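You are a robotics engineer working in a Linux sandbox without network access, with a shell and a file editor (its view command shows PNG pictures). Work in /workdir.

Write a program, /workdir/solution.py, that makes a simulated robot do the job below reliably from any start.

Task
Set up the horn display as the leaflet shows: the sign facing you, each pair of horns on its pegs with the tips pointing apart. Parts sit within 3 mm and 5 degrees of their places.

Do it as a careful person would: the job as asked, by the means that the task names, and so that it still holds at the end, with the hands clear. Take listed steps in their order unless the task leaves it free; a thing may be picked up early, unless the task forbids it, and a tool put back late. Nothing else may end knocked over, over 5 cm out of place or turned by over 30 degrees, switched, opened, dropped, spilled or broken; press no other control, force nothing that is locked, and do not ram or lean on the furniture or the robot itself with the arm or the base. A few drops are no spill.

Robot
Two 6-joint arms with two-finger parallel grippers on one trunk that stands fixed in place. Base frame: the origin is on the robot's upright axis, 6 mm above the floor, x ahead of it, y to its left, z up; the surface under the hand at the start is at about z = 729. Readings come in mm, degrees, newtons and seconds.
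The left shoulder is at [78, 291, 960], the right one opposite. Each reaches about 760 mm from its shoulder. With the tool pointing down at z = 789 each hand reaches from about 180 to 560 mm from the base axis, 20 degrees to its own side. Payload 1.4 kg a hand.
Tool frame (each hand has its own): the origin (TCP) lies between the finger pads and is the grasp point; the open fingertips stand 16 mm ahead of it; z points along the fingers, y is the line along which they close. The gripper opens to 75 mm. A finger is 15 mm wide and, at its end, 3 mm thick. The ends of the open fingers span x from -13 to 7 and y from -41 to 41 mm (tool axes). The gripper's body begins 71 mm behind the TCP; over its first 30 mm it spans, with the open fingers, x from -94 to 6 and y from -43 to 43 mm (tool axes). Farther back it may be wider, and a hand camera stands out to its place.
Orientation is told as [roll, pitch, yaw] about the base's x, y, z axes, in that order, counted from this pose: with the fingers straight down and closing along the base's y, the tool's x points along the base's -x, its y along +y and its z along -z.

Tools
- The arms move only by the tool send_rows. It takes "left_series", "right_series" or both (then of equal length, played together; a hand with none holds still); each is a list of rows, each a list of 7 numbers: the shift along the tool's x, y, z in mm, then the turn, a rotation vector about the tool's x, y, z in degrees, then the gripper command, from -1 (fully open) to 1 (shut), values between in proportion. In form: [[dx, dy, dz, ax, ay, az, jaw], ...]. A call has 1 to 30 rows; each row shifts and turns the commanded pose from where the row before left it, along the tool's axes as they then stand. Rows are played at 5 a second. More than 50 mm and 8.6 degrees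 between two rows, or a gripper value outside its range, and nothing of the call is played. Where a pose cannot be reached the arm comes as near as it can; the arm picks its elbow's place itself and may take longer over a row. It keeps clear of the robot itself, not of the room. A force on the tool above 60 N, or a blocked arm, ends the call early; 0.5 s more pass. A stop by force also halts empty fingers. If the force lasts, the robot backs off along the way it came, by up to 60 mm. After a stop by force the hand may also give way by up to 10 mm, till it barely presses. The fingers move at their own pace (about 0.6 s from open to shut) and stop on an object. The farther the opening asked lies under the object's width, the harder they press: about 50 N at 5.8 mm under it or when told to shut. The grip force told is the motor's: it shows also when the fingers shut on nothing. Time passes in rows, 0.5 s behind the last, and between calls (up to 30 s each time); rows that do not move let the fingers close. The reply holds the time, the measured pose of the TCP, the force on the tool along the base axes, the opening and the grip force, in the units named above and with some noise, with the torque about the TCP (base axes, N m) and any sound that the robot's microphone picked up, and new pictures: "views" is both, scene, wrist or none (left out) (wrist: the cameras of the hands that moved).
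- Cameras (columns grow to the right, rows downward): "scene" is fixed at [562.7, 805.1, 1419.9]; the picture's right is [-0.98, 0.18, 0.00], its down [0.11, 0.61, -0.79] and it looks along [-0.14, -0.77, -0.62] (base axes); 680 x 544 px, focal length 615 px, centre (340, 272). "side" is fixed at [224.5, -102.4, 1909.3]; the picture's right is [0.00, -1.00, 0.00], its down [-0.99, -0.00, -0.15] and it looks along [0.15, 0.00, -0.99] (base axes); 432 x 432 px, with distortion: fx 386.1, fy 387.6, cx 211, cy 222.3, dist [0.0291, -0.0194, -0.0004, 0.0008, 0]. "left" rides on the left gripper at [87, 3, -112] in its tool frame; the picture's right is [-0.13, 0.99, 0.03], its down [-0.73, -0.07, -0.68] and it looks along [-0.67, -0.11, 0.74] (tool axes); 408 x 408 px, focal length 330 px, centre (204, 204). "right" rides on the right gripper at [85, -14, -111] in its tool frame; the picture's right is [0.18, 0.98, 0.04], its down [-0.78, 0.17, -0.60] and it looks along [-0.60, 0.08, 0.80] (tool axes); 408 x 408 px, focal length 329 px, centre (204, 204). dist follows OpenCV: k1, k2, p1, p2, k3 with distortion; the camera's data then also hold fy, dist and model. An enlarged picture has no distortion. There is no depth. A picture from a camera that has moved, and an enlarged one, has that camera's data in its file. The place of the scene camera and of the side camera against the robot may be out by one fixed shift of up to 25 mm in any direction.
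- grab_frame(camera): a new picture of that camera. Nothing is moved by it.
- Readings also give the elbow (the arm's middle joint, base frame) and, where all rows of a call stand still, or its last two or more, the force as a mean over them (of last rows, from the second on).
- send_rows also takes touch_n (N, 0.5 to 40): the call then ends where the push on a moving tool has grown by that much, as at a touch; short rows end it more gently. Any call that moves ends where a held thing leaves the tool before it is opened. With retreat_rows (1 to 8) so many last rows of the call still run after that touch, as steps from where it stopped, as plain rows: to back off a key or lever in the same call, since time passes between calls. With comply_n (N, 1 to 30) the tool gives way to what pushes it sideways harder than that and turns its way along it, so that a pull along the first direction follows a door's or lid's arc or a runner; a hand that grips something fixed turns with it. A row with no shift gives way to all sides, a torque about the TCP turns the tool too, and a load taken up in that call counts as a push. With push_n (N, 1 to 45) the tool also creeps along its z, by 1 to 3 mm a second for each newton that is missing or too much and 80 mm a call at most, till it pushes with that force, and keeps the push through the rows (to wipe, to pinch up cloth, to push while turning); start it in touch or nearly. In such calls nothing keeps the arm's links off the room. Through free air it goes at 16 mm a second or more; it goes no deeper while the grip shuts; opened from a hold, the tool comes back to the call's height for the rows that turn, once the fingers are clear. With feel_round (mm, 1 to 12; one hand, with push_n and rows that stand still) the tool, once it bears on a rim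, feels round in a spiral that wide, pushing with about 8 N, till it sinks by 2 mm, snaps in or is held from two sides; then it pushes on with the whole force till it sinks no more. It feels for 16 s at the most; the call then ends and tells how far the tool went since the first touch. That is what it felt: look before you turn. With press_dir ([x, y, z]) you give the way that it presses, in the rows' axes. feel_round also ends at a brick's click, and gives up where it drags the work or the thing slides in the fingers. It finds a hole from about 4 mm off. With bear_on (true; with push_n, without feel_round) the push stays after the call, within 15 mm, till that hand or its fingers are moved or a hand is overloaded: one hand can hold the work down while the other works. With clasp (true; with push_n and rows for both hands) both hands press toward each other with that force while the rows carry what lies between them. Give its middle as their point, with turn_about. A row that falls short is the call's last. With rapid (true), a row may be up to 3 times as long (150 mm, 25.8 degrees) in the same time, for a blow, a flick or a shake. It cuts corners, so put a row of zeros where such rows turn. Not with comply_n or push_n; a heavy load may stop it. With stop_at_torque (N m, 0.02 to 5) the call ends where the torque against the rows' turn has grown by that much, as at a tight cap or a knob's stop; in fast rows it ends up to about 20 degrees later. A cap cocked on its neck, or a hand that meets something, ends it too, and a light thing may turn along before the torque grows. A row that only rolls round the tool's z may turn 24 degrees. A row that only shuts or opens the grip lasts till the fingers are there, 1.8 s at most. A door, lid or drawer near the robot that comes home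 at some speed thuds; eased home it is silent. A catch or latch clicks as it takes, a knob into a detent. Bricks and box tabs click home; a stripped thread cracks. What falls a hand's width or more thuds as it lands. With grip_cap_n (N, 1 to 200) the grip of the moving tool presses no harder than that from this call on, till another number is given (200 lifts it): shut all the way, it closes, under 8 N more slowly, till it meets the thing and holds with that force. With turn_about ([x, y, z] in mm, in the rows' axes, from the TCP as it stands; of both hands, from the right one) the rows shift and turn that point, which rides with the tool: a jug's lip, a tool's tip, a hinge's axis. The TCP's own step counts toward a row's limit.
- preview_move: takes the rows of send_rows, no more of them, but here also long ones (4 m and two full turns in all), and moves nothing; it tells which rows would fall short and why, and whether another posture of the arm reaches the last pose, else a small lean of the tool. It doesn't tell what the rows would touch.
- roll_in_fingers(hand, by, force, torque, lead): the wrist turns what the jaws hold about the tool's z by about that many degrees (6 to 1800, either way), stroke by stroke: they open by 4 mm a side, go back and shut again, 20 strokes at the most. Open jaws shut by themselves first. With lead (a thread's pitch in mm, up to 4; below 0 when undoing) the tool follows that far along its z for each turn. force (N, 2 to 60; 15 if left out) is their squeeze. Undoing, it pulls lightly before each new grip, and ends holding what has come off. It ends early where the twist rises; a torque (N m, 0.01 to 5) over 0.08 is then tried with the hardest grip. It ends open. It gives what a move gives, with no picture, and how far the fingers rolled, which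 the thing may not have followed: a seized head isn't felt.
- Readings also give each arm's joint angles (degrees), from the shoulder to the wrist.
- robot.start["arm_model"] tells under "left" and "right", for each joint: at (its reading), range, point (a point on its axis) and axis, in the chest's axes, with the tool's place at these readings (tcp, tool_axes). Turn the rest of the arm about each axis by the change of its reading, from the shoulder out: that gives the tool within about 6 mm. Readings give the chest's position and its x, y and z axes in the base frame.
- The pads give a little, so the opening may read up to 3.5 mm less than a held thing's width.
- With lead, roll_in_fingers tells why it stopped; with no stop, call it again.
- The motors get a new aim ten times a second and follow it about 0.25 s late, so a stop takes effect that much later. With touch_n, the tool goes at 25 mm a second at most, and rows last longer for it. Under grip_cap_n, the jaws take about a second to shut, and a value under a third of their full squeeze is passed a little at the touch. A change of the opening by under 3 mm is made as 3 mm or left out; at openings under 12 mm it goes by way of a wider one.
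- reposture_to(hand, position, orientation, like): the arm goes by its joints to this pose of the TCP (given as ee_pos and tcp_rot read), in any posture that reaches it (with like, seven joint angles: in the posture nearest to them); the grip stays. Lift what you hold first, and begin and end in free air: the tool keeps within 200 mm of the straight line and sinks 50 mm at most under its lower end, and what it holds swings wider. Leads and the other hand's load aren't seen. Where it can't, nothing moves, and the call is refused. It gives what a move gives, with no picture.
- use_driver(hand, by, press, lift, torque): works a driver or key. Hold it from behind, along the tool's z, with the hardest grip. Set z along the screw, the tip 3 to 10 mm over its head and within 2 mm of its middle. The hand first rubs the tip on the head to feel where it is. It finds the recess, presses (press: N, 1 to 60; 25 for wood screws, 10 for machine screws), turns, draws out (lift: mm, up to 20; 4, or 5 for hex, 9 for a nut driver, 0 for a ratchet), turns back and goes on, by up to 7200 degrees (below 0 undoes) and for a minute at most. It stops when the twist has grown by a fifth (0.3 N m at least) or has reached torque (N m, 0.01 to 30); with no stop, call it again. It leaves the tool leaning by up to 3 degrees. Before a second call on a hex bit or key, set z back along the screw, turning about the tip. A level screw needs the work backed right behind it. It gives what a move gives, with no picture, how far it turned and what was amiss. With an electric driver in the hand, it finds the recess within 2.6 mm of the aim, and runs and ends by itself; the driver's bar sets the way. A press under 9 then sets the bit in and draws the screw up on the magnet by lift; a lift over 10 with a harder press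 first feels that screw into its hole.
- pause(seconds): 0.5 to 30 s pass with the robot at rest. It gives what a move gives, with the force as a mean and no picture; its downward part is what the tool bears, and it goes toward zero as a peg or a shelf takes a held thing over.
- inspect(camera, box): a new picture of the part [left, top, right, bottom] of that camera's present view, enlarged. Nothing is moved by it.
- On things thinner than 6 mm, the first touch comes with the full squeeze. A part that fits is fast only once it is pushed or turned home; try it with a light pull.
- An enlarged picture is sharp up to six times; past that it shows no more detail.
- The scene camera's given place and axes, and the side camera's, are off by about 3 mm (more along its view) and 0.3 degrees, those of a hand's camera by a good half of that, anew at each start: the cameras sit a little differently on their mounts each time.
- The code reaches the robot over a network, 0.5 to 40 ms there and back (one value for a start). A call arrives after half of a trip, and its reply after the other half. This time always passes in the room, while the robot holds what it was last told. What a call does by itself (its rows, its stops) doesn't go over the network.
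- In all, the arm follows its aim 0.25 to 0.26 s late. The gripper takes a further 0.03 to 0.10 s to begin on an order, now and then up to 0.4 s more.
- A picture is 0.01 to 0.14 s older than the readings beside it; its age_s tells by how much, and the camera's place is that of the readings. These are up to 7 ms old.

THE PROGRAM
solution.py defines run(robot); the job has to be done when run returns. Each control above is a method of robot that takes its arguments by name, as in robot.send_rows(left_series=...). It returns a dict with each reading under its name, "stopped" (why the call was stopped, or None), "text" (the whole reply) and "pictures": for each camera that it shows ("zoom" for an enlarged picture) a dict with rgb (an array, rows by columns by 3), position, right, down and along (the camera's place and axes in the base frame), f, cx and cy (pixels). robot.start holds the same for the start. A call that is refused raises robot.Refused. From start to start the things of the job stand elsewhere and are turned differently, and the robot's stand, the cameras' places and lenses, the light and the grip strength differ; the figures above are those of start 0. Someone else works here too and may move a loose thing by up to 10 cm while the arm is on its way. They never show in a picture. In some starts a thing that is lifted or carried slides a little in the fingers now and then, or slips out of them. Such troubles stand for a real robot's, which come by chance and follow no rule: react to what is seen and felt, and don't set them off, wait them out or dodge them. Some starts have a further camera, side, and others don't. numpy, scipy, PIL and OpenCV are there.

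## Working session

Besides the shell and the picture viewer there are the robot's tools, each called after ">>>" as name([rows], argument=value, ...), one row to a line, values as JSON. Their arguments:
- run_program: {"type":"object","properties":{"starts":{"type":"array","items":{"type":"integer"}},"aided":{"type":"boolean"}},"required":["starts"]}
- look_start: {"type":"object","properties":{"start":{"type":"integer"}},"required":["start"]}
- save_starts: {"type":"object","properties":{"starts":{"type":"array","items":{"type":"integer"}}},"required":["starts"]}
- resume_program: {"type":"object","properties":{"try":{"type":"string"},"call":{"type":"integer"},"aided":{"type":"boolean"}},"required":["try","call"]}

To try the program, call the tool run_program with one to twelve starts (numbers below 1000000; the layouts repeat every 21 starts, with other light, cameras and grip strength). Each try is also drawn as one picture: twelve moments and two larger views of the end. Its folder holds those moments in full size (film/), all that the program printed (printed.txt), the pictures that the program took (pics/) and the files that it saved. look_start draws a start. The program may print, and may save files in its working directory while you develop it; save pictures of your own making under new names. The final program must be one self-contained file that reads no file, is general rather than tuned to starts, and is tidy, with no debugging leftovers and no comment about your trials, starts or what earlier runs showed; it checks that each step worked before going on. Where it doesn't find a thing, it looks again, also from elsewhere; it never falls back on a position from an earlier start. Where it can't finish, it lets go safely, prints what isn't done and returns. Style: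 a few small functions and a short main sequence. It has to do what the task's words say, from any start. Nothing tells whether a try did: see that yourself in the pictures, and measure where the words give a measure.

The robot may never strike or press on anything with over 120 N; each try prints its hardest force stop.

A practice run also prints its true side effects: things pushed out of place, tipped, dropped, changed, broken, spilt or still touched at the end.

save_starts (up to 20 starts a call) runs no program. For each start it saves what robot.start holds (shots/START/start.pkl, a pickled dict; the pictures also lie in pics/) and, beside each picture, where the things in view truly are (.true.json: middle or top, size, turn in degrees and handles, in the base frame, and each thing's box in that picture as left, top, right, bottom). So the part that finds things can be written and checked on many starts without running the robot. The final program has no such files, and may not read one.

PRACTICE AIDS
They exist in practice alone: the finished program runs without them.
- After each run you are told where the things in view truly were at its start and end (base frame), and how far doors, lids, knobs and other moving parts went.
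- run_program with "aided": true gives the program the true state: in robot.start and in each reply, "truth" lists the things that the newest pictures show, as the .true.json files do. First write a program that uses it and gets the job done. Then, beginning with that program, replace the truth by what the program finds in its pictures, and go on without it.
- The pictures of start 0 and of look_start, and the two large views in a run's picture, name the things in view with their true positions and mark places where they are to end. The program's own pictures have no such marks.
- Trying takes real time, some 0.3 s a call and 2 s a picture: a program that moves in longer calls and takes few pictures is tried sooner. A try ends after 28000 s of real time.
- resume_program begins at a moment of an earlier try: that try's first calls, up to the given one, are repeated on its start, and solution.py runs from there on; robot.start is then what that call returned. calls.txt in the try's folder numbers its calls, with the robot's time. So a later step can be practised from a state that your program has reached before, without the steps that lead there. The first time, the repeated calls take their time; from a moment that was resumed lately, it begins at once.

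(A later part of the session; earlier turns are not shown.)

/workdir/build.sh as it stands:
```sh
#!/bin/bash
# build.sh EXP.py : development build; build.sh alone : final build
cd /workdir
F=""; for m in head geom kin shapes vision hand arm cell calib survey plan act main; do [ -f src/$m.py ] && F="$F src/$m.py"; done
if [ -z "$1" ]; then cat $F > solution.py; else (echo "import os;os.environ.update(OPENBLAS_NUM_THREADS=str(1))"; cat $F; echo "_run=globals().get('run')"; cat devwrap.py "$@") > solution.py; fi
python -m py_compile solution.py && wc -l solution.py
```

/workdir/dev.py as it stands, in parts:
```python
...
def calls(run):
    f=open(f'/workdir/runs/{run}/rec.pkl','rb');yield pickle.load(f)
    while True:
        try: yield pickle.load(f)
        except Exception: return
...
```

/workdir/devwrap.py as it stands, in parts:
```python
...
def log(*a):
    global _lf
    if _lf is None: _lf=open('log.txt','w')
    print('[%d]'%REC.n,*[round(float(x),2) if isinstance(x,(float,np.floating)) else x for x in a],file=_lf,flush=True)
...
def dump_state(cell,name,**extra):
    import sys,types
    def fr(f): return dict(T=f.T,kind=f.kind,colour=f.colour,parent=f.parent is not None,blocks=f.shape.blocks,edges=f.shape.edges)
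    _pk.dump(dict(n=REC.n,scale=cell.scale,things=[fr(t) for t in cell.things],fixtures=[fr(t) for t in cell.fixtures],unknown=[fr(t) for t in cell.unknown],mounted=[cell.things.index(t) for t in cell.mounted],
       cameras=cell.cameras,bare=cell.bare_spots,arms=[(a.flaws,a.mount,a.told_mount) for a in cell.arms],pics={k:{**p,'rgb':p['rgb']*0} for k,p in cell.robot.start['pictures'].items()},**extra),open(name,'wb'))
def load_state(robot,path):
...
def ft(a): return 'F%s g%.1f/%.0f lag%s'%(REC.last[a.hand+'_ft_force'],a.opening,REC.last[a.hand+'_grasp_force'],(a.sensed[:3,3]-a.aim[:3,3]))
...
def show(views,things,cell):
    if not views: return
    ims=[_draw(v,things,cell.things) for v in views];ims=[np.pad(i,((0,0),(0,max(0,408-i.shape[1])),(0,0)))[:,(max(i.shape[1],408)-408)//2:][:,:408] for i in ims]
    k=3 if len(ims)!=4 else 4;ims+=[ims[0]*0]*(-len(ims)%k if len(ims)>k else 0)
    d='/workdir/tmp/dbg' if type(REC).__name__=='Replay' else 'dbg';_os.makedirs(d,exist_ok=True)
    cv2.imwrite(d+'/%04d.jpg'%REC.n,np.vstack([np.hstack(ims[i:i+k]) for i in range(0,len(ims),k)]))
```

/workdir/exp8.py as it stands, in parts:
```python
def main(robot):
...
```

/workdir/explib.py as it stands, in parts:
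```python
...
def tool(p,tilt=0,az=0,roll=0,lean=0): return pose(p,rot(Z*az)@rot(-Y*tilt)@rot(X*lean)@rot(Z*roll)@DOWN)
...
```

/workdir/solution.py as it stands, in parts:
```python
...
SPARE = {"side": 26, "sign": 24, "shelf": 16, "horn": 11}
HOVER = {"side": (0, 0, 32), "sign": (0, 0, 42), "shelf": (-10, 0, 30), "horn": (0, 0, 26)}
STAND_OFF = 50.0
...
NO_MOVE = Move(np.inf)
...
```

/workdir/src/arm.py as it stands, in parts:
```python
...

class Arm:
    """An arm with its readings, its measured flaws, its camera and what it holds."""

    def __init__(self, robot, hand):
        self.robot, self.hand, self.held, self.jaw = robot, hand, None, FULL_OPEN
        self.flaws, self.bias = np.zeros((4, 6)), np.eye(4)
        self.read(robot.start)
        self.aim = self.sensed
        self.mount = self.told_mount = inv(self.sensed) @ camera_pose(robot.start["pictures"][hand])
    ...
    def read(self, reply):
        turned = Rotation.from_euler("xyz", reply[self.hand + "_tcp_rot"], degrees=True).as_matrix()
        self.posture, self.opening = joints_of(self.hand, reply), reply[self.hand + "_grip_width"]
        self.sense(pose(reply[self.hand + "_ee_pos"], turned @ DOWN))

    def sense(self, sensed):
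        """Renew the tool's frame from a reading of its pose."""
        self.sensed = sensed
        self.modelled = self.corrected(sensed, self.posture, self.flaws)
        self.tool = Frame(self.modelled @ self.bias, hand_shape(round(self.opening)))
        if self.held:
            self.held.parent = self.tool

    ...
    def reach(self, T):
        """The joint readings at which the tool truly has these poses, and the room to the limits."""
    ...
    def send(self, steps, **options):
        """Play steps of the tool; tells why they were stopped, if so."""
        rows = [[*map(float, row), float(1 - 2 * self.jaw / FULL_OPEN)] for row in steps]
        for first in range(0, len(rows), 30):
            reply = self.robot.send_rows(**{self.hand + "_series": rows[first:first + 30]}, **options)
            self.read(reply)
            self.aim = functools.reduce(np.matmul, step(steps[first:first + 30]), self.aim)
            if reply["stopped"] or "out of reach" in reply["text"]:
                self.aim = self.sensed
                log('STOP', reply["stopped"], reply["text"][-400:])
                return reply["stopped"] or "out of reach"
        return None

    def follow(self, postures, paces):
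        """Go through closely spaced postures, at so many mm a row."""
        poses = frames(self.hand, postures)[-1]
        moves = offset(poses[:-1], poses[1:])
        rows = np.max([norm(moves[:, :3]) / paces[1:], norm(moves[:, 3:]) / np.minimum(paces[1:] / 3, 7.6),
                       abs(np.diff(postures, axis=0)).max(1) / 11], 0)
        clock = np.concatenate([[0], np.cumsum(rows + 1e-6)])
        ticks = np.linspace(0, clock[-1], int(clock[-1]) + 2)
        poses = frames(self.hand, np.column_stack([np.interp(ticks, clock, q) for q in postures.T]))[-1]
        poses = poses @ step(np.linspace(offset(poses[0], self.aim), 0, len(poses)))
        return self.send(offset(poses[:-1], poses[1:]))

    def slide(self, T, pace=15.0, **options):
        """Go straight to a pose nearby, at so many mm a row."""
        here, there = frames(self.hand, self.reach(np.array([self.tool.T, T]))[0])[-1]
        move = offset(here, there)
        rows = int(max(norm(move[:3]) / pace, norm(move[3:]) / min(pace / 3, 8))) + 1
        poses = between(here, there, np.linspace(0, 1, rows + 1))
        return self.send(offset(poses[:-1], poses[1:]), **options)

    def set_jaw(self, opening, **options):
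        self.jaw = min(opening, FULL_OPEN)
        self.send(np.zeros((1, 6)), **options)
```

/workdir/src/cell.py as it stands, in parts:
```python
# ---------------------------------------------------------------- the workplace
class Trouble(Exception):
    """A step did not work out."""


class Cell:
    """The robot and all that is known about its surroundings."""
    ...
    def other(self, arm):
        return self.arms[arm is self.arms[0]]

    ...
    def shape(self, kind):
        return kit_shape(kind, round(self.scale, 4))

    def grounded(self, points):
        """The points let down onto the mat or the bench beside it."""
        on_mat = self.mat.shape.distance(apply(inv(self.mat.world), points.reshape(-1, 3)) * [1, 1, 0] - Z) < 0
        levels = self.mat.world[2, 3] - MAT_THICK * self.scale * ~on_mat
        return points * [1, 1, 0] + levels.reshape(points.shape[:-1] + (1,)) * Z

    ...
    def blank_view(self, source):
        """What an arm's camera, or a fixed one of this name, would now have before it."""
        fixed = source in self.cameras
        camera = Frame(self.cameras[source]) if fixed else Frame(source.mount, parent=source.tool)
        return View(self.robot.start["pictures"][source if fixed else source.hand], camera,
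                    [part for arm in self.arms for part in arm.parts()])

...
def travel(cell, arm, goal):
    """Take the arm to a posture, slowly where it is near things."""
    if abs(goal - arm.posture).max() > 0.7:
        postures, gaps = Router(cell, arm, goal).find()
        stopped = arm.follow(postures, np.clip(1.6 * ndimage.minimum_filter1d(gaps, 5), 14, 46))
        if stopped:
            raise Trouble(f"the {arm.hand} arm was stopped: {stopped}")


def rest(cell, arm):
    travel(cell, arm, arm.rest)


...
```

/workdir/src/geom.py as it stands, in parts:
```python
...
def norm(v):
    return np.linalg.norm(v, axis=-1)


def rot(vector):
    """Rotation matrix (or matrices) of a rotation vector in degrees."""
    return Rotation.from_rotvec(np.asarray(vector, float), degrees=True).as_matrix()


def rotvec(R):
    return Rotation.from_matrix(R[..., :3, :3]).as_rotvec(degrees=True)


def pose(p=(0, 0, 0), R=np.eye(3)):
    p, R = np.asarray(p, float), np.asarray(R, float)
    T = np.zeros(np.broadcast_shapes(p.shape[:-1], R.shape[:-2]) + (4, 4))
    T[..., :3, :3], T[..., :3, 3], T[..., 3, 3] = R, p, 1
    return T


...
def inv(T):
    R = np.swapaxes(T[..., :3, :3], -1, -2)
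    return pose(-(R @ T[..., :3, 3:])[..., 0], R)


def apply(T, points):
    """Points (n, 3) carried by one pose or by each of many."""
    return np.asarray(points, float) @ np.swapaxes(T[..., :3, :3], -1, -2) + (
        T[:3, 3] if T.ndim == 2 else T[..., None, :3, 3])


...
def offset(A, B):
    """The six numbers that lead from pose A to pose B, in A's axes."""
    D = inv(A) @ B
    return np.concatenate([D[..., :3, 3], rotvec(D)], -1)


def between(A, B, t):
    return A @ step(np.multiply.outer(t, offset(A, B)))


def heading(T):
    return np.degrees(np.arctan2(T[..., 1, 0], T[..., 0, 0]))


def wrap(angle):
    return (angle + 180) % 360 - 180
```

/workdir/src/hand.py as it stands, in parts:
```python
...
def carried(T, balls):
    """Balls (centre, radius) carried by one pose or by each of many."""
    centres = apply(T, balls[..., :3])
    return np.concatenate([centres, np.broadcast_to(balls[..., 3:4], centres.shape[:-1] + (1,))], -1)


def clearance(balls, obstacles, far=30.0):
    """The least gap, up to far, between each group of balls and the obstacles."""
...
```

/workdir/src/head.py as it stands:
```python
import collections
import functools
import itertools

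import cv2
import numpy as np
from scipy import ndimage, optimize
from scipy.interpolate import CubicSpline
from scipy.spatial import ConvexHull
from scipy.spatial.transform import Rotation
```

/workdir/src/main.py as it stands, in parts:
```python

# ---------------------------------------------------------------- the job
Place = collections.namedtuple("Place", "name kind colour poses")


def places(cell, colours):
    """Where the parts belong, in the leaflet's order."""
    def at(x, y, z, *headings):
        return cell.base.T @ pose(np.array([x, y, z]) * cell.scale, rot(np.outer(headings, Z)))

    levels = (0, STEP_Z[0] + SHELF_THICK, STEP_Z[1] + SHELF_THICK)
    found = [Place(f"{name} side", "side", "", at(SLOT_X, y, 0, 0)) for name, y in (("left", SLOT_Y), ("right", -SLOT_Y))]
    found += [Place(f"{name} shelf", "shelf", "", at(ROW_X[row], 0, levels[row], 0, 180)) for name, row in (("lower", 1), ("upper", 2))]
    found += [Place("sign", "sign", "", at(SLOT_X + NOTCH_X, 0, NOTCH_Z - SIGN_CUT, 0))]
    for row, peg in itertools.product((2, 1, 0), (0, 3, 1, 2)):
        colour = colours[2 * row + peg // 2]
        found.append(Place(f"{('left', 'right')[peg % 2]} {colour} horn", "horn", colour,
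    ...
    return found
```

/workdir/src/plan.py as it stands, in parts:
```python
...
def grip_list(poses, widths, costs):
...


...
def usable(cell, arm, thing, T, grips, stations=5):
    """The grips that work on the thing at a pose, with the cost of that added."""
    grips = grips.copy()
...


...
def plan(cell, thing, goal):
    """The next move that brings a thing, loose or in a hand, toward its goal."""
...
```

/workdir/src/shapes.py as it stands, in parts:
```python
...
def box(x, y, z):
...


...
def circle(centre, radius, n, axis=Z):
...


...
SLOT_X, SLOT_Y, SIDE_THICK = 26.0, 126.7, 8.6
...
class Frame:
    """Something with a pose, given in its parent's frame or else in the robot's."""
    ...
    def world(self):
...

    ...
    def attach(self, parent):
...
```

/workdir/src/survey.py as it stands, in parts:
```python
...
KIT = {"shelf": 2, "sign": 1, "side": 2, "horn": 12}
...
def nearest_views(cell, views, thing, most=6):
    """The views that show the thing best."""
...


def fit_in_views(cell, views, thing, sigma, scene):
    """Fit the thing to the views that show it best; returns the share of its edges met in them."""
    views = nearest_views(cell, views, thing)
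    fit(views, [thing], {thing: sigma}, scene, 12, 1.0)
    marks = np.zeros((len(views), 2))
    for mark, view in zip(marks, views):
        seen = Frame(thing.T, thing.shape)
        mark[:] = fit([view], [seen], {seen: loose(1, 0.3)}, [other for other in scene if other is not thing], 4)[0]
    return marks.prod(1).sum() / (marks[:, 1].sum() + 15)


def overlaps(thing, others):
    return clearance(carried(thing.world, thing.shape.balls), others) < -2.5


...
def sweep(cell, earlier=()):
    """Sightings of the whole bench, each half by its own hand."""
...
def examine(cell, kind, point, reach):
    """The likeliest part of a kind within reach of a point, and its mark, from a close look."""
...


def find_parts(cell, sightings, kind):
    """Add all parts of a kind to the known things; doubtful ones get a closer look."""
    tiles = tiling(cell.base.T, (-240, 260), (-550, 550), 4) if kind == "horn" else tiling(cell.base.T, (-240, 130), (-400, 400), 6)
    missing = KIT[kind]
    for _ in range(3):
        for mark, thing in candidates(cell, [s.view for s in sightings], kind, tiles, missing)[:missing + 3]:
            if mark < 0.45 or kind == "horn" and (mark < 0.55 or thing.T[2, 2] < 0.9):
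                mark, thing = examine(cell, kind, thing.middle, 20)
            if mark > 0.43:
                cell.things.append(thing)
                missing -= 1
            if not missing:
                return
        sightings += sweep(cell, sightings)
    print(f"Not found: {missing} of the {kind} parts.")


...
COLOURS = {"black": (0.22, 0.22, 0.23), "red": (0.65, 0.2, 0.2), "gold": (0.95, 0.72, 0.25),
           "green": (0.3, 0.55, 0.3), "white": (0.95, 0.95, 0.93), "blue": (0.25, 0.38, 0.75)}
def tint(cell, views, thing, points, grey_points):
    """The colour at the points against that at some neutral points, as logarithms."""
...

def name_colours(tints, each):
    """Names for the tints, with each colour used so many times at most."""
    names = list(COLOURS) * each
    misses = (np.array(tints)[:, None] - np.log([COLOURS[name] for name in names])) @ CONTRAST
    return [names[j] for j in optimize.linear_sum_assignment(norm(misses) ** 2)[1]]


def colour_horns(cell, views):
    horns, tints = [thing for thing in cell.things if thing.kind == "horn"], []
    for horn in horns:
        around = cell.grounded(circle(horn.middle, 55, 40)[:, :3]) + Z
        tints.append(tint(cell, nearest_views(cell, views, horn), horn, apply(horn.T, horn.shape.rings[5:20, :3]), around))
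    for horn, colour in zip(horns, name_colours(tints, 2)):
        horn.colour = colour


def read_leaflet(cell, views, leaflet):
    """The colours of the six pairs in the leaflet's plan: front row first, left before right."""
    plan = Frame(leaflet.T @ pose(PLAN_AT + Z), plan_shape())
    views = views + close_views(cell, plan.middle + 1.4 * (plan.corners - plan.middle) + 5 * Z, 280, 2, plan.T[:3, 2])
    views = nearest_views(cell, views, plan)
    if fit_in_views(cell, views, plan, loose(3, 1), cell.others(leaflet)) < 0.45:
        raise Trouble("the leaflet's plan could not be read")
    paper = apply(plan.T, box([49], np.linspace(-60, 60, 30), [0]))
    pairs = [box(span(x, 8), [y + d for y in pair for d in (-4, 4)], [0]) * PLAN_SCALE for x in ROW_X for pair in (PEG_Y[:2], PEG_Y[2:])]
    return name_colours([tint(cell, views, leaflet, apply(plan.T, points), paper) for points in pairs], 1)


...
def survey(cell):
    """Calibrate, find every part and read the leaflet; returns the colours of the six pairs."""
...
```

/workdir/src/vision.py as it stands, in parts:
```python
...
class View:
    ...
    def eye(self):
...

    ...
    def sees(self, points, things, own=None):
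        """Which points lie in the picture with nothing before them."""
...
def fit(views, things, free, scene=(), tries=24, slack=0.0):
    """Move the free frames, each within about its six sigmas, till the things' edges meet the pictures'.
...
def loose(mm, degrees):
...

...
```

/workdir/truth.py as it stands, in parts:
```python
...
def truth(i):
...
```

```bash
cd /workdir && cat > src/act.py <<'E'

# ---------------------------------------------------------------- handling the parts
# Heights over its seat at which a part may first touch, and below which it is caught in its joints.
TOUCH = {"side": 14.4, "shelf": 9.2, "sign": 32.2, "horn": 11.3}
CAUGHT = {"side": 10.5, "shelf": 6.7, "sign": 20.0, "horn": 7.5}
JOINTS = {"side": (33 * X, box((-8, 8), (-8, 8), (-4, 34))), "horn": (0 * X, box((-16, 16), (-16, 16), (-4, 64))),
          "shelf": (SLOT_Y * Y, box((-26, 26), (-18, 18), (-6, 42))), "sign": (SLOT_Y * Y, box((-26, 26), (-18, 18), (-20, 28)))}
SLIP = np.array([1.5, 0.7, 1.5, 1, 3, 1])
SQUEEZE = {"side": 35, "shelf": 35, "sign": 50, "horn": 20}


def settle(arm, T, within=0.7):
    """Nudge the tool till it stands within so many mm of a pose."""
    for _ in range(7):
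        miss = arm.tool.T[:3, 3] - T[:3, 3]
        if norm(miss * [1, 1, 0.5]) < within and norm(offset(arm.tool.T, T)[3:]) < within * 0.7:
            return
        arm.slide(between(arm.tool.T, T, 0.65), 1.5)


def track(cell, views, thing, frame, sigma):
    """Fit the frame that carries a thing, more freely if need be; tells whether the newest view shows the thing."""
    start, trials = frame.T, []
    for freedom in (1, 3):
        frame.T = start
        fit(views[-1 if freedom > 1 else 0:], [thing], {frame: sigma * freedom}, cell.things, 24 * freedom)
        trials.append((agreement(views[-1:], thing, cell.things) - 0.02 * freedom, frame.T))
        if trials[-1][0] > 0.55:
            break
    mark, frame.T = max(trials, key=lambda trial: trial[0])
    log('track', thing.kind, [round(float(t[0]), 2) for t in trials], offset(start, frame.T)); show(views[-1:], [thing], cell)
    return mark > 0.3


def close_up(cell, arm, thing):
    return cell.view(arm, thing.middle + 1.3 * (thing.corners - thing.middle))


def take(cell, arm, thing, grip):
    """Close the hand on a thing that stands, lies or is held by the other hand."""
    arm.bias, views = np.eye(4), []
    sigma = np.r_[3, 3, 2, 0.5, 0.5, 1] if thing.kind != "horn" else np.r_[3, 3, 2, 0.5, 0.5, 4] if upright(thing) else loose(3, 5)
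    arm.set_jaw(grip.width + SPARE[thing.kind])
    travel(cell, arm, arm.reach(thing.world @ grip.pose @ pose(-STAND_OFF * Z))[0])
    for back in (24, 0, 0):
        views.append(close_up(cell, arm, thing))
        if not track(cell, views, thing, thing, sigma):
            raise Trouble(f"the {thing.kind} is not where it was")
        if not len(usable(cell, arm, thing, thing.world, grip_list([grip.pose], [grip.width - 4], [0]), 2)):
            log('CRAMPED')
        if len(views) < 3:
            arm.slide(thing.world @ grip.pose @ pose(-back * Z), 6)
    settle(arm, thing.world @ grip.pose, 1.0)
    log('pregrip', offset(thing.world @ grip.pose, arm.tool.T))
    arm.set_jaw(0, grip_cap_n=SQUEEZE[thing.kind])
    arm.set_jaw(0)
    log('grip', arm.opening, grip.width, offset(thing.world @ grip.pose, arm.tool.T), ft(arm))
    if abs(arm.opening - grip.width + 1) > 3.5:
        raise Trouble(f"the fingers missed the {thing.kind}")
    thing.attach(arm.tool)
    thing.T = pose(-(thing.T @ grip.pose)[1, 3] * Y) @ thing.T
    arm.held = thing


def check_hold(cell, arm):
    """Measure how the thing sits in the hand."""
    thing, view = arm.held, close_up(cell, arm, arm.held)
    seat = Frame(np.eye(4), parent=arm.tool)
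    thing.attach(seat)
    seen = track(cell, [view], thing, seat, SLIP)
    thing.attach(arm.tool)
    log('hold', ft(arm))
    if not seen:
        raise Trouble(f"the {thing.kind} does not sit in the hand as it should")


def pick(cell, arm, thing, grip):
    rest(cell, cell.other(arm))
    take(cell, arm, thing, grip)
    arm.slide(pose(HOVER[thing.kind][2] * Z) @ arm.tool.T, 4)
    check_hold(cell, arm)


def gauge(cell, arm, thing, target):
    """Measure how a thing near its place, held or not, stands against the parts already mounted."""
    spread, around = (points * cell.scale for points in JOINTS[thing.kind])
    joints = [np.vstack([apply(T, around + side * spread + MOUTH[thing.kind] * Z) for T in (thing.world, target)]) for side in (-1, 1)]
    joints = joints if norm(spread) > 50 else [np.vstack(joints)]
    boards, views, free = [t for t in cell.mounted if t is not thing and t.kind != "horn"], [], {}
    for source in (arm, cell.other(arm), *cell.cameras):
        own = [cell.view(source, joint) for joint in joints if cell.blank_view(source).sees(joint, []).mean() > 0.3]
        pivot = Frame(target)
        if source is arm:
            own = own if len(own) == len(joints) else own + [cell.view(arm)]
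            arm.tool.attach(pivot)
        for view in own:
            view.camera.attach(arm.tool if source is arm else pivot)
        if own:
            free[pivot] = loose(3.5, 0.7) if source is arm else loose(2, 0.3)
        views += own
    seat = Frame(np.eye(4), parent=arm.tool) if arm.held else Frame(thing.T)
    free[seat] = SLIP if arm.held else loose(1.5, 2)
    thing.attach(seat)
    s0 = seat.T
    fit(views, [thing] + boards, free, cell.things)
    supports = [board for board in boards if clearance(carried(target, thing.shape.balls), [board]) < 1]
    marks = fit(views, [thing] + supports, {frame: sigma / 4 for frame, sigma in free.items()}, cell.things, 1)
    log('gauge', marks.round(2).tolist(), 'seat', offset(s0, seat.T), 'piv', *[offset(target, p.T)[:3] for p in list(free)[:-1]]); show(views, [thing] + boards, cell)
    thing.attach(arm.tool if arm.held else None)
    arm.bias = inv(arm.modelled) @ arm.tool.world
    arm.sense(arm.sensed)
    log('  off', offset(target, thing.world), truly(cell, thing, target))
    return marks[0, 0]


def back_off(arm):
    """Draw the open hand back as far as the arm's joints allow."""
    poses = arm.tool.T @ pose(np.outer(np.linspace(0, -STAND_OFF, 11), Z))
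    arm.slide(poses[np.append(arm.reach(poses[1:])[1] > 1, False).argmin()], 8)


def let_go(arm, spare):
    thing, arm.held = arm.held, None
    if thing.parent is arm.tool:
        thing.attach(None)
    arm.set_jaw(arm.opening + spare)


def lower(arm, by):
    """Lower the tool by so many mm, or only till what it holds comes to rest; tells whether it went all the way."""
    start = arm.tool.T[2, 3]
    steps = int(by / 9) + 1
    for done in range(1, steps + 1):
        arm.slide(pose(-by / steps * Z) @ arm.tool.T, 2)
        lag = arm.tool.T[2, 3] - start + by * done / steps
        log('  lower', by * done / steps, lag, ft(arm))
        if lag > 2.5:
            arm.slide(pose((lag - 1) * Z) @ arm.tool.T, 3)
            return False
    return True


def height_over(cell, thing, target):
    """How high the thing's higher joint stands over its seat."""
    joints = (np.outer((-1, 1), JOINTS[thing.kind][0]) + MOUTH[thing.kind] * Z) * cell.scale
    return (apply(thing.world, joints) - apply(target, joints))[:, 2].max()


def insert(cell, arm, target):
    """Lower the held thing into its joints, measuring anew each time it misses them."""
    thing = arm.held
    touch, caught = TOUCH[thing.kind] * cell.scale, CAUGHT[thing.kind] * cell.scale
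    for attempt in range(8):
        aside = np.r_[cell.random.normal(0, 0.7, 2), 0] * (attempt > 1)
        poised = pose((touch + 3) * Z + aside) @ target @ inv(thing.T)
        arm.slide(poised, 3)
        settle(arm, poised, 0.7)
        log('  poised', offset(target, thing.world), ft(arm))
        lower(arm, height_over(cell, thing, target) - caught + 3)
        gauge(cell, arm, thing, target)
        if height_over(cell, thing, target) < caught:
            lower(arm, height_over(cell, thing, target) + 3)
            log('  home', attempt, offset(target, thing.world), ft(arm))
            return
    raise Trouble(f"the {thing.kind} did not go into its joints")


def sits(thing, place):
    miss = offset(place, thing.world)
    return norm(miss[:3]) < 2.2 and norm(miss[3:]) < 3.5


def mount(cell, arm, place, tilt):
    """Put the held thing in its place, let go, and see that it sits there."""
    thing, target = arm.held, place @ tilt
    rest(cell, cell.other(arm))
    hover = pose(cell.base.T[:3, :3] @ HOVER[thing.kind]) @ target
    travel(cell, arm, arm.reach(hover @ inv(thing.T))[0])
    gauge(cell, arm, thing, target)
    arm.slide(pose((TOUCH[thing.kind] + 7) * Z) @ target @ inv(thing.T), 3)
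    gauge(cell, arm, thing, target)
    insert(cell, arm, target)
    let_go(arm, SPARE[thing.kind])
    back_off(arm)
    thing.T = place
    if gauge(cell, arm, thing, place) < 0.4 or not sits(thing, place):
        raise Trouble(f"the {thing.kind} does not sit right")
    thing.T = place
    cell.mounted.append(thing)


def hand_over(cell, giver, target, grip):
    thing, taker = giver.held, cell.other(giver)
    rest(cell, taker)
    travel(cell, giver, giver.reach(target @ inv(thing.T))[0])
    check_hold(cell, giver)
    take(cell, taker, thing, grip)
    let_go(giver, SPARE[thing.kind])
    back_off(giver)
    check_hold(cell, taker)


def set_down(cell, arm, spot, tilt):
    """Set the held thing on the bench, and see how it has come to rest."""
    thing, target = arm.held, spot @ tilt
    travel(cell, arm, arm.reach(pose(HOVER[thing.kind][2] * Z) @ target @ inv(thing.T))[0])
    check_hold(cell, arm)
    arm.slide(pose(8 * Z) @ target @ inv(thing.T), 4)
    lower(arm, 17)
    let_go(arm, 2 * SPARE[thing.kind])
    back_off(arm)
    thing.T = spot
    if not track(cell, [close_up(cell, arm, thing)], thing, thing, np.r_[3, 3, 2, 0.5, 0.5, 6] if upright(thing) else loose(4, 8)):
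        raise Trouble(f"the {thing.kind} did not stay as it was set down")


def carry_out(cell, thing, move):
    log('==', move.how, move.cost, move.arm.hand, thing.kind, thing.colour, move.grip.pose[:3, 3], 10 * move.grip.pose[:3, 2], rotvec(move.grip.tilt))
    if not move.arm.held:
        pick(cell, move.arm, thing, move.grip)
    if move.how == "hand over":
        hand_over(cell, move.arm, move.target, move.next_grip)
    else:
        (mount if move.how == "mount" else set_down)(cell, move.arm, move.target, move.grip.tilt)
E
cat > tmp/a.py <<'E'
s=open('src/main.py').read()
s+='''

def find_again(cell, kind):
    """Forget the loose parts of a kind, and search the whole bench for them."""
    cell.things = [thing for thing in cell.things if thing.kind != kind or thing in cell.mounted]
    sightings = sweep(cell)
    find_parts(cell, sightings, kind)
    if kind == "horn":
        colour_horns(cell, [s.view for s in sightings])


def recover(cell, thing):
    """After a failed step: free the hands, and if neither holds the thing, find out where it is."""
    for arm in cell.arms:
        with contextlib.suppress(Trouble):
            arm.set_jaw(arm.jaw)
            if arm.held and arm.opening < 3:
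                let_go(arm, 0)
            if arm.held:
                arm.slide(pose(HOVER[thing.kind][2] / 2 * Z) @ arm.tool.T, 4)
            elif abs(arm.posture - arm.rest).max() > 3:
                arm.set_jaw(max(arm.jaw, arm.opening + SPARE[thing.kind] * (arm.jaw == 0)))
                back_off(arm)
    if not thing.parent:
        cell.things.remove(thing)
        mark, found = examine(cell, thing.kind, cell.grounded(thing.middle), 110)
        log('again', mark, found and found.middle - thing.middle)
        if mark > 0.43:
            thing.T = found.T
            cell.things.append(thing)


def choose(cell, place):
    """The part for a place, and the next move with it."""
    for look in range(2):
        things = [arm.held for arm in cell.arms if arm.held] or [
            thing for thing in cell.things if (thing.kind, thing.colour) == (place.kind, place.colour) and thing not in cell.mounted]
        if things:
            return min(((thing, plan(cell, thing, place.poses)) for thing in things), key=lambda pair: pair[1].cost)
        if not look:
            find_again(cell, place.kind)
    return None, NO_MOVE


def fill(cell, place):
    """Bring a fitting part to its place; tells whether that worked."""
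    for _ in range(9):
        thing, move = choose(cell, place)
        if not thing:
            return False
        try:
            if move.cost < np.inf:
                carry_out(cell, thing, move)
        except Trouble as trouble:
            log('TROUBLE', trouble)
            print(f"At the {place.name}: {trouble}.")
            recover(cell, thing)
        if thing in cell.mounted:
            return True
    return False
'''
open('src/main.py','w').write(s)
s=open('src/head.py').read().replace("import functools","import contextlib\nimport functools");open('src/head.py','w').write(s)
s=open('src/survey.py').read()
a=s.index("def fit_in_views");b=s.index("def overlaps")
s=s[:a]+'''def agreement(views, thing, scene):
    """The share of the thing's edges that the views show, each allowed to err a little."""
    marks = np.zeros((len(views), 2))
    for mark, view in zip(marks, views):
        seen = Frame(thing.world, thing.shape)
        mark[:] = fit([view], [seen], {seen: loose(1, 0.3)}, [other for other in scene if other is not thing], 4)[0]
    return marks.prod(1).sum() / (marks[:, 1].sum() + 15)


def fit_in_views(cell, views, thing, sigma, scene):
    """Fit the thing to the views that show it best; returns the share of its edges met in them."""
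    views = nearest_views(cell, views, thing)
    fit(views, [thing], {thing: sigma}, scene, 12, 1.0)
    return agreement(views, thing, scene)


def upright(thing):
    return thing.world[2, 2] > 0.9


'''+s[b:]
s=s.replace("thing.T[2, 2] < 0.9","not upright(thing)").replace("missing = KIT[kind]\n","missing = KIT[kind] - sum(thing.kind == kind for thing in cell.things)\n")
a=s.index("def colour_horns");b=s.index("def read_leaflet")
s=s[:a]+'''def colour_horns(cell, views):
    """Give the horns that have no colour yet those that are left."""
    horns, tints, names = [], [], 2 * list(COLOURS)
    for horn in (thing for thing in cell.things if thing.kind == "horn"):
        if horn.colour:
            names.remove(horn.colour)
        else:
            around = cell.grounded(circle(horn.middle, 55, 40)[:, :3]) + Z
            tints.append(tint(cell, nearest_views(cell, views, horn), horn, apply(horn.T, horn.shape.rings[5:20, :3]), around))
            horns.append(horn)
    for horn, colour in zip(horns, name_colours(tints, names)):
        horn.colour = colour


'''+s[b:]
s=s.replace('''def name_colours(tints, each):
    """Names for the tints, with each colour used so many times at most."""
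    names = list(COLOURS) * each
    misses = (np.array(tints)[:, None] -''','''def name_colours(tints, names):
    """Names for the tints, with each of the names used once at most."""
    misses = (np.reshape(tints, (-1, 1, 3)) -''').replace("for points in pairs], 1)","for points in pairs], list(COLOURS))")
open('src/survey.py','w').write(s)
s=open('src/arm.py').read()
s=s.replace('''        """Play steps of the tool; tells why they were stopped, if so."""''','''        """Play steps of the tool."""''')
s=s.replace('''                return reply["stopped"] or "out of reach"
        return None
''','''                raise Trouble(f"the {self.hand} arm was stopped ({reply['stopped'] or 'out of reach'})")
''').replace("        return self.send(","        self.send(")
s=s.replace("class Arm:",'''class Trouble(Exception):
    """A step did not work out."""


class Arm:''')
open('src/arm.py','w').write(s)
s=open('src/cell.py').read()
s=s.replace('''class Trouble(Exception):
    """A step did not work out."""


''','').replace('''        stopped = arm.follow(''','''        arm.follow(''').replace('''        if stopped:
            raise Trouble(f"the {arm.hand} arm was stopped: {stopped}")
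''','')
open('src/cell.py','w').write(s)
E
python - < tmp/a.py; python - <<'E'
import sys;sys.path.insert(0,'/workdir')
from truth import truth
for t in truth(2)[3:7]: print(t)
E
cat truth.py; tail -5 runs/014_start2/printed.txt; ls runs/014_start2; python - <<'E'
from dev import *
for k,c in enumerate(calls('014_start2')):
    if k in (30,31,32,33) : print(c[0],c[2].get('truth',[None])[:2])
E
```

```text
{'name': 'blue stall horn', 'centre': [391.0, 6.0, 777.0], 'size': [30.0, 38.0, 64.0], 'yaw': -117.0, 'tilt': 0, 'foot_top_z': [745.0, 809.0]}
{'name': 'gold stall horn', 'centre': [549.0, 188.0, 777.0], 'size': [30.0, 38.0, 64.0], 'yaw': -160.0, 'tilt': 0, 'foot_top_z': [745.0, 809.0]}
{'name': 'green stall horn', 'centre': [557.0, 127.0, 777.0], 'size': [30.0, 38.0, 64.0], 'yaw': 3.0, 'tilt': 0, 'foot_top_z': [745.0, 809.0], 'box': [9, 263, 28, 283]}
{'name': 'green stall horn', 'centre': [528.0, -519.0, 777.0], 'size': [30.0, 38.0, 64.0], 'yaw': -106.0, 'tilt': 0, 'foot_top_z': [745.0, 809.0]}
import json,glob,pickle,numpy as np
def truth(i):
    T={}
    for f in glob.glob(f'/workdir/shots/{i}/pics/*.true.json'):
        for t in json.load(open(f))['things']:
            T[(t['name'],tuple(t.get('centre',t.get('top',[]))))]=t
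    return sorted(T.values(),key=lambda t:(t['name'],-t['centre'][1]))
def start(i): return pickle.load(open(f'/workdir/shots/{i}/start.pkl','rb'))
  File "solution.py", line 1529, in take
    raise Trouble("the fingers missed the part")
<run_path>.Trouble: the fingers missed the part

calls 229 real 293 cpu 13 MB 164
calls.txt
dbg
film
film.png
log.txt
pics
printed.txt
rec.pkl
solution.py
state110.pkl
state149.pkl
state218.pkl
state36.pkl
state73.pkl
send_rows [{'name': 'stepped side', 'centre': [506.0, 3.0, 823.0], 'size': [8.0, 129.0, 154.0], 'yaw': 84.0, 'tilt': 0, 'foot_top_z': [746.0, 900.0]}, {'name': 'peg shelf', 'centre': [320.0, -6.0, 763.0], 'size': [281.0, 49.0, 20.0], 'yaw': 84.0, 'tilt': 0, 'foot_top_z': [753.0, 773.0]}]
inspect [{'name': 'stepped side', 'centre': [506.0, 3.0, 823.0], 'size': [8.0, 129.0, 154.0], 'yaw': 84.0, 'tilt': 0, 'foot_top_z': [746.0, 900.0]}, {'name': 'peg shelf', 'centre': [320.0, -6.0, 763.0], 'size': [281.0, 49.0, 20.0], 'yaw': 84.0, 'tilt': 0, 'foot_top_z': [753.0, 773.0]}]
inspect [{'name': 'stepped side', 'centre': [506.0, 3.0, 823.0], 'size': [8.0, 129.0, 154.0], 'yaw': 84.0, 'tilt': 0, 'foot_top_z': [746.0, 900.0]}, {'name': 'peg shelf', 'centre': [320.0, -6.0, 763.0], 'size': [281.0, 49.0, 20.0], 'yaw': 84.0, 'tilt': 0, 'foot_top_z': [753.0, 773.0]}]
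inspect [{'name': 'stepped side', 'centre': [506.0, 3.0, 823.0], 'size': [8.0, 129.0, 154.0], 'yaw': 84.0, 'tilt': 0, 'foot_top_z': [746.0, 900.0]}, {'name': 'peg shelf', 'centre': [320.0, -6.0, 763.0], 'size': [281.0, 49.0, 20.0], 'yaw': 84.0, 'tilt': 0, 'foot_top_z': [753.0, 773.0]}]
```

```bash
cd /workdir && ls runs/014_start2/pics | head -8; ls runs/014_start2/film; ls runs/010_start2/pics | head -12; find runs -name '*true*' | head -3; head -3 runs/014_start2/calls.txt; du -sh runs; df -h /workdir | tail -1
```

```text
138_zoom.json
138_zoom.png
141_zoom.json
141_zoom.png
146_zoom.json
146_zoom.png
150_zoom.json
150_zoom.png
00_182s.png
01_192s.png
02_218s.png
03_230s.png
04_244s.png
05_260s.png
06_290s.png
07_307s.png
08_324s.png
09_343s.png
10_382s.png
11_389s.png
000_left.json
000_left.png
000_right.json
000_right.png
000_scene.json
000_scene.png
000_side.json
000_side.png
002_left.json
002_left.png
005_right.json
005_right.png
1 0.8 s send_rows
2 0.8 s grab_frame
3 2.1 s send_rows
1.1G	runs
/dev/vda        252G  2.5G   79G   4% /
```

```bash
cd /workdir && sed -i 's/, truly(cell, thing, target))/)/' src/act.py && cat >> devwrap.py <<'E'
def judge(robot,colours):
    """aided runs only: true errors of the mounted parts"""
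    T={}
    for c in robot.start['pictures']:
        for t in robot.grab_frame(camera=c).get('truth') or []: T[t['name'],tuple(t['centre'])]=t
    T=list(T.values());sd=sorted([t for t in T if 'side' in t['name']],key=lambda t:-t['centre'][1])
    if len(sd)<2: return
    _pk.dump(T,open('end.pkl','wb'))
    a,b=(np.array(t['centre']) for t in sd);s=norm(a-b)/2/SLOT_Y;h=np.degrees(np.arctan2(*(a-b)[1::-1]))-90
    B=pose((a+b)/2,rot(Z*h))@pose(-s*np.array([SLOT_X,0,64.8]));o=[]
    class C: base=Frame(B);scale=s
    for P in places(C,colours):
        c=apply(P.poses[0],s*np.array({'side':Z*64.8,'shelf':Z*0.9,'sign':Z*36,'horn':[3.9,0,32.6]}[P.kind]))
        L=[t for t in T if P.kind in t['name'] and P.colour in t['name']]
        if not L: o.append('?');continue
        t=min(L,key=lambda t:norm(t['centre']-c));y=wrap(t['yaw']+90-heading(P.poses[0]));y=wrap(2*y)/2 if P.kind=='shelf' else y
        o.append('%.0f/%.0f'%(norm(t['centre']-c),y)+('t%d'%t['tilt'])*(t['tilt']>0))
    print('TRUE',*o)
E
cat > exp9.py <<'E'
def main(robot):
    global cell
    first=0
    if robot.start.get('time_s',1)>0.5:
        cell,d=load_state(robot,open('/workdir/resume.txt').read().split()[0]);colours=d['colours'];first=d['done'];REC.n=d['n'] if type(REC).__name__!='Replay' else 0
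    else:
        cell=Cell(robot);colours=survey(cell)
    failed=[]
    for k,P in enumerate(places(cell,colours)):
        if k<first: continue
        robot.pause(seconds=0.5);dump_state(cell,'state%d.pkl'%REC.n,colours=colours,done=k);log('#####',k,P.name,REC.last['time_s'])
        if k>=first+COUNT: break
        if not fill(cell,P):
            failed.append(P.name)
            if k<4 or any(a.held for a in cell.arms): break
    for a in cell.arms: rest(cell,a)
    print('failed',failed);judge(robot,colours)
COUNT=99
E
./build.sh exp9.py
```

```text
1971 solution.py
```

>>> run_program(starts=[2,5,7,14], aided=true)

```text
start 2: the program ran to its end; ended at 977 s after 879 calls; force stops 0; side effects: none; picture: runs/016_start2/film.png
truly, at the start (base frame, mm): stepped side middle [506.0, 3.0, 823.0], turned 84.0 degrees; peg shelf middle [320.0, -6.0, 763.0], turned 84.0 degrees; stepped side middle [457.0, -386.0, 823.0], turned 87.0 degrees; peg shelf middle [288.0, -323.0, 763.0], turned -96.0 degrees; stall sign middle [358.0, -170.0, 781.0], turned 84.0 degrees; black stall horn middle [339.0, -444.0, 777.0], turned -34.0 degrees; black stall horn middle [399.0, -434.0, 777.0], turned -108.0 degrees; red stall horn middle [377.0, -602.0, 767.0], turned 113.0 degrees; red stall horn middle [412.0, 249.0, 767.0], turned -92.0 degrees; blue stall horn middle [329.0, 185.0, 777.0], turned -119.0 degrees; blue stall horn middle [391.0, 6.0, 777.0], turned -117.0 degrees; green stall horn middle [557.0, 127.0, 777.0], turned 3.0 degrees; green stall horn middle [528.0, -519.0, 777.0], turned -106.0 degrees; white stall horn middle [363.0, -511.0, 777.0], turned -140.0 degrees; white stall horn middle [456.0, 116.0, 777.0], turned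 -164.0 degrees; gold stall horn middle [549.0, 188.0, 777.0], turned -160.0 degrees
truly, at the end (base frame, mm): stepped side middle [629.0, -301.0, 800.0], turned -89.0 degrees; peg shelf middle [737.0, -205.0, 765.0], turned 60.0 degrees; stepped side middle [653.0, -55.0, 800.0], turned -88.0 degrees; peg shelf middle [683.0, -181.0, 760.0], turned 86.0 degrees; stall sign middle [723.0, -180.0, 748.0], turned -95.0 degrees; black stall horn middle [764.0, -76.0, 760.0], turned -76.0 degrees; black stall horn middle [518.0, -155.0, 796.0], turned 178.0 degrees; red stall horn middle [603.0, -230.0, 751.0], turned -111.0 degrees; red stall horn middle [797.0, -273.0, 746.0], turned 140.0 degrees; blue stall horn middle [467.0, -117.0, 796.0], turned -4.0 degrees; blue stall horn middle [476.0, -80.0, 796.0], turned -2.0 degrees; green stall horn middle [557.0, 127.0, 777.0], turned 3.0 degrees; green stall horn middle [529.0, -519.0, 777.0], turned -106.0 degrees; white stall horn middle [363.0, -511.0, 777.0], turned -140.0 degrees; white stall horn middle [456.0, 116.0, 777.0], turned -164.0 degrees; gold stall horn middle [549.0, 188.0, 777.0], turned -160.0 degrees
At the sign: the sign did not go into its joints.
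At the right red horn: the horn does not sit right.
At the right red horn: the horn does not sit right.
At the right black horn: the horn does not sit right.
At the left blue horn: the horn does not sit right.
At the left blue horn: the horn does not sit right.
~~~~~^^^^^^^^^^^^^^^^^^^^^^^^^^^^^^^^^^^^^^^^^^^^^^^^^^^^^^^^^^^^^^^^^^^^
  File "solution.py", line 803, in follow
    self.send(offset(poses[:-1], poses[1:]))
    ~~~~~~~~~^^^^^^^^^^^^^^^^^^^^^^^^^^^^^^^
  File "solution.py", line 791, in send
    raise Trouble(f"the {self.hand} arm was stopped ({reply['stopped'] or 'out of reach'})")
<run_path>.Trouble: the right arm was stopped (out of reach)

calls 879 real 1443 cpu 107 MB 214

start 5: the program ran to its end; ended at 751 s after 543 calls; force stops 0; side effects: none; picture: runs/016_start5/film.png
truly, at the start (base frame, mm): stepped side middle [508.0, -9.0, 823.0], turned 80.0 degrees; peg shelf middle [318.0, -4.0, 762.0], turned 80.0 degrees; stepped side middle [420.0, -408.0, 823.0], turned 88.0 degrees; peg shelf middle [260.0, -323.0, 762.0], turned 80.0 degrees; stall sign middle [344.0, -173.0, 780.0], turned 80.0 degrees; black stall horn middle [374.0, 170.0, 777.0], turned 18.0 degrees; black stall horn middle [445.0, -621.0, 767.0], turned -34.0 degrees; red stall horn middle [494.0, -542.0, 777.0], turned 59.0 degrees; red stall horn middle [212.0, -528.0, 777.0], turned 130.0 degrees; blue stall horn middle [365.0, -577.0, 777.0], turned -16.0 degrees; blue stall horn middle [398.0, 37.0, 777.0], turned -26.0 degrees; green stall horn middle [317.0, -345.0, 777.0], turned -164.0 degrees; green stall horn middle [593.0, 267.0, 745.0], turned -178.0 degrees; white stall horn middle [519.0, 179.0, 777.0], turned 169.0 degrees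; white stall horn middle [430.0, 190.0, 777.0], turned 84.0 degrees; gold stall horn middle [305.0, -447.0, 777.0], turned -88.0 degrees
truly, at the end (base frame, mm): stepped side middle [476.0, -316.0, 842.0], turned -100.0 degrees; peg shelf middle [303.0, -1.0, 762.0], turned 81.0 degrees; stepped side middle [500.0, -67.0, 828.0], turned -98.0 degrees; peg shelf middle [254.0, -321.0, 762.0], turned 81.0 degrees; stall sign middle [333.0, -169.0, 780.0], turned 81.0 degrees; black stall horn middle [355.0, 175.0, 777.0], turned 20.0 degrees; black stall horn middle [445.0, -621.0, 767.0], turned -34.0 degrees; red stall horn middle [494.0, -533.0, 777.0], turned 60.0 degrees; red stall horn middle [212.0, -527.0, 777.0], turned 132.0 degrees; blue stall horn middle [366.0, -572.0, 777.0], turned -15.0 degrees; blue stall horn middle [383.0, 42.0, 777.0], turned -25.0 degrees; green stall horn middle [311.0, -342.0, 777.0], turned -162.0 degrees; green stall horn middle [593.0, 267.0, 745.0], turned -178.0 degrees; white stall horn middle [500.0, 187.0, 777.0], turned 171.0 degrees; white stall horn middle [410.0, 196.0, 777.0], turned 86.0 degrees; gold stall horn middle [303.0, -444.0, 777.0], turned -86.0 degrees
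At the right side: the side does not sit right.
Not found: 1 of the side parts.
failed ['right side']
TRUE 7/-2 7/-4 241/-3 291/-3 250/177 339/26 277/-114 385/-154 330/66 174/-19 160/24 221/161 195/-156 293/92 195/100 350/-88 249/-80
calls 543 real 883 cpu 96 MB 191

start 7: the program ran to its end; ended at 865 s after 813 calls; force stops 0; side effects: none; picture: runs/016_start7/film.png
truly, at the start (base frame, mm): stepped side middle [481.0, 327.0, 830.0], turned 101.0 degrees; peg shelf middle [288.0, 263.0, 768.0], turned 104.0 degrees; stepped side middle [554.0, -50.0, 830.0], turned -79.0 degrees; peg shelf middle [355.0, -65.0, 768.0], turned 104.0 degrees; stall sign middle [387.0, 113.0, 787.0], turned 101.0 degrees; black stall horn middle [559.0, 399.0, 783.0], turned -56.0 degrees; black stall horn middle [655.0, -121.0, 783.0], turned -22.0 degrees; gold stall horn middle [368.0, 416.0, 783.0], turned -27.0 degrees; gold stall horn middle [539.0, -106.0, 783.0], turned -109.0 degrees; red stall horn middle [356.0, 482.0, 783.0], turned 172.0 degrees; red stall horn middle [273.0, 440.0, 783.0], turned -21.0 degrees; green stall horn middle [450.0, 504.0, 783.0], turned -145.0 degrees; green stall horn middle [353.0, 286.0, 783.0], turned 105.0 degrees; white stall horn middle [674.0, -274.0, 773.0], turned 167.0 degrees; white stall horn middle [486.0, -296.0, 773.0], turned 110.0 degrees; blue stall horn middle [640.0, -184.0, 783.0], turned 106.0 degrees
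truly, at the end (base frame, mm): stepped side middle [559.0, 18.0, 835.0], turned -79.0 degrees; peg shelf middle [548.0, 145.0, 858.0], turned 101.0 degrees; stepped side middle [511.0, 267.0, 835.0], turned -79.0 degrees; peg shelf middle [495.0, 134.0, 815.0], turned 101.0 degrees; stall sign middle [587.0, 152.0, 917.0], turned -79.0 degrees; black stall horn middle [532.0, 232.0, 889.0], turned 9.0 degrees; black stall horn middle [543.0, 175.0, 889.0], turned -170.0 degrees; gold stall horn middle [368.0, 416.0, 783.0], turned -27.0 degrees; gold stall horn middle [565.0, 58.0, 889.0], turned -164.0 degrees; red stall horn middle [356.0, 482.0, 783.0], turned 172.0 degrees; red stall horn middle [273.0, 440.0, 783.0], turned -21.0 degrees; green stall horn middle [450.0, 504.0, 783.0], turned -145.0 degrees; green stall horn middle [353.0, 286.0, 783.0], turned 105.0 degrees; white stall horn middle [674.0, -274.0, 773.0], turned 167.0 degrees; white stall horn middle [486.0, -296.0, 773.0], turned 110.0 degrees; blue stall horn middle [640.0, -184.0, 783.0], turned 106.0 degrees
At the sign: the sign did not go into its joints.
At the right gold horn: the fingers missed the horn.
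At the right gold horn: the fingers missed the horn.
At the right gold horn: the fingers missed the horn.
At the right gold horn: the fingers missed the horn.
At the right gold horn: the fingers missed the horn.
At the right black horn: the horn is not where it was.
At the left gold horn: the left arm was stopped (out of reach).
~~~~~~^^^^^^^^^^^^^^^^^^^^^^^^^^^^^^^^^^^^^^^^^^^^^^^^^^^^^^^^^^^^^^^^^^^^
  File "solution.py", line 803, in follow
    self.send(offset(poses[:-1], poses[1:]))
    ~~~~~~~~~^^^^^^^^^^^^^^^^^^^^^^^^^^^^^^^
  File "solution.py", line 791, in send
    raise Trouble(f"the {self.hand} arm was stopped ({reply['stopped'] or 'out of reach'})")
<run_path>.Trouble: the left arm was stopped (out of reach)

calls 813 real 1253 cpu 80 MB 217

start 14: the program ran to its end; ended at 845 s after 735 calls; force stops 0; side effects: none; picture: runs/016_start14/film.png
truly, at the start (base frame, mm): stepped side middle [550.0, 170.0, 823.0], turned 90.0 degrees; peg shelf middle [345.0, 155.0, 759.0], turned 93.0 degrees; stepped side middle [568.0, -199.0, 823.0], turned 92.0 degrees; peg shelf middle [357.0, -168.0, 759.0], turned 98.0 degrees; stall sign middle [422.0, -5.0, 778.0], turned 92.0 degrees; black stall horn middle [702.0, 395.0, 741.0], turned 115.0 degrees; black stall horn middle [346.0, 374.0, 774.0], turned -41.0 degrees; gold stall horn middle [387.0, -385.0, 774.0], turned -87.0 degrees; gold stall horn middle [497.0, -407.0, 774.0], turned 64.0 degrees; red stall horn middle [561.0, 253.0, 774.0], turned 171.0 degrees; red stall horn middle [484.0, 390.0, 774.0], turned 72.0 degrees; green stall horn middle [521.0, -361.0, 774.0], turned -140.0 degrees; green stall horn middle [588.0, -313.0, 774.0], turned 134.0 degrees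; white stall horn middle [612.0, 361.0, 774.0], turned -75.0 degrees; white stall horn middle [452.0, -238.0, 774.0], turned 84.0 degrees; blue stall horn middle [747.0, -391.0, 741.0], turned 119.0 degrees
truly, at the end (base frame, mm): stepped side middle [573.0, 132.0, 828.0], turned -88.0 degrees; peg shelf middle [591.0, 1.0, 852.0], turned 92.0 degrees; stepped side middle [583.0, -131.0, 828.0], turned -88.0 degrees; peg shelf middle [536.0, -1.0, 807.0], turned 92.0 degrees; stall sign middle [633.0, 2.0, 913.0], turned -88.0 degrees; black stall horn middle [702.0, 395.0, 741.0], turned 115.0 degrees; black stall horn middle [346.0, 374.0, 774.0], turned -41.0 degrees; gold stall horn middle [387.0, -385.0, 774.0], turned -87.0 degrees; gold stall horn middle [497.0, -407.0, 774.0], turned 64.0 degrees; red stall horn middle [561.0, 253.0, 774.0], turned 171.0 degrees; red stall horn middle [484.0, 390.0, 774.0], turned 72.0 degrees; green stall horn middle [521.0, -361.0, 774.0], turned -140.0 degrees; green stall horn middle [588.0, -313.0, 774.0], turned 134.0 degrees; white stall horn middle [612.0, 361.0, 774.0], turned -75.0 degrees; white stall horn middle [452.0, -238.0, 774.0], turned 84.0 degrees; blue stall horn middle [747.0, -391.0, 741.0], turned 119.0 degrees
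At the sign: the sign did not go into its joints.
At the sign: the sign does not sit right.
~~~~~^^^^^^^^^^^^^^^^^^^^^^^^^^^^^^^^^^^^^^^^^^^^^^^^^^^^^^^^^^^^^^^^^^^^
  File "solution.py", line 803, in follow
    self.send(offset(poses[:-1], poses[1:]))
    ~~~~~~~~~^^^^^^^^^^^^^^^^^^^^^^^^^^^^^^^
  File "solution.py", line 791, in send
    raise Trouble(f"the {self.hand} arm was stopped ({reply['stopped'] or 'out of reach'})")
<run_path>.Trouble: the right arm was stopped (out of reach)

calls 735 real 1154 cpu 105 MB 214
```

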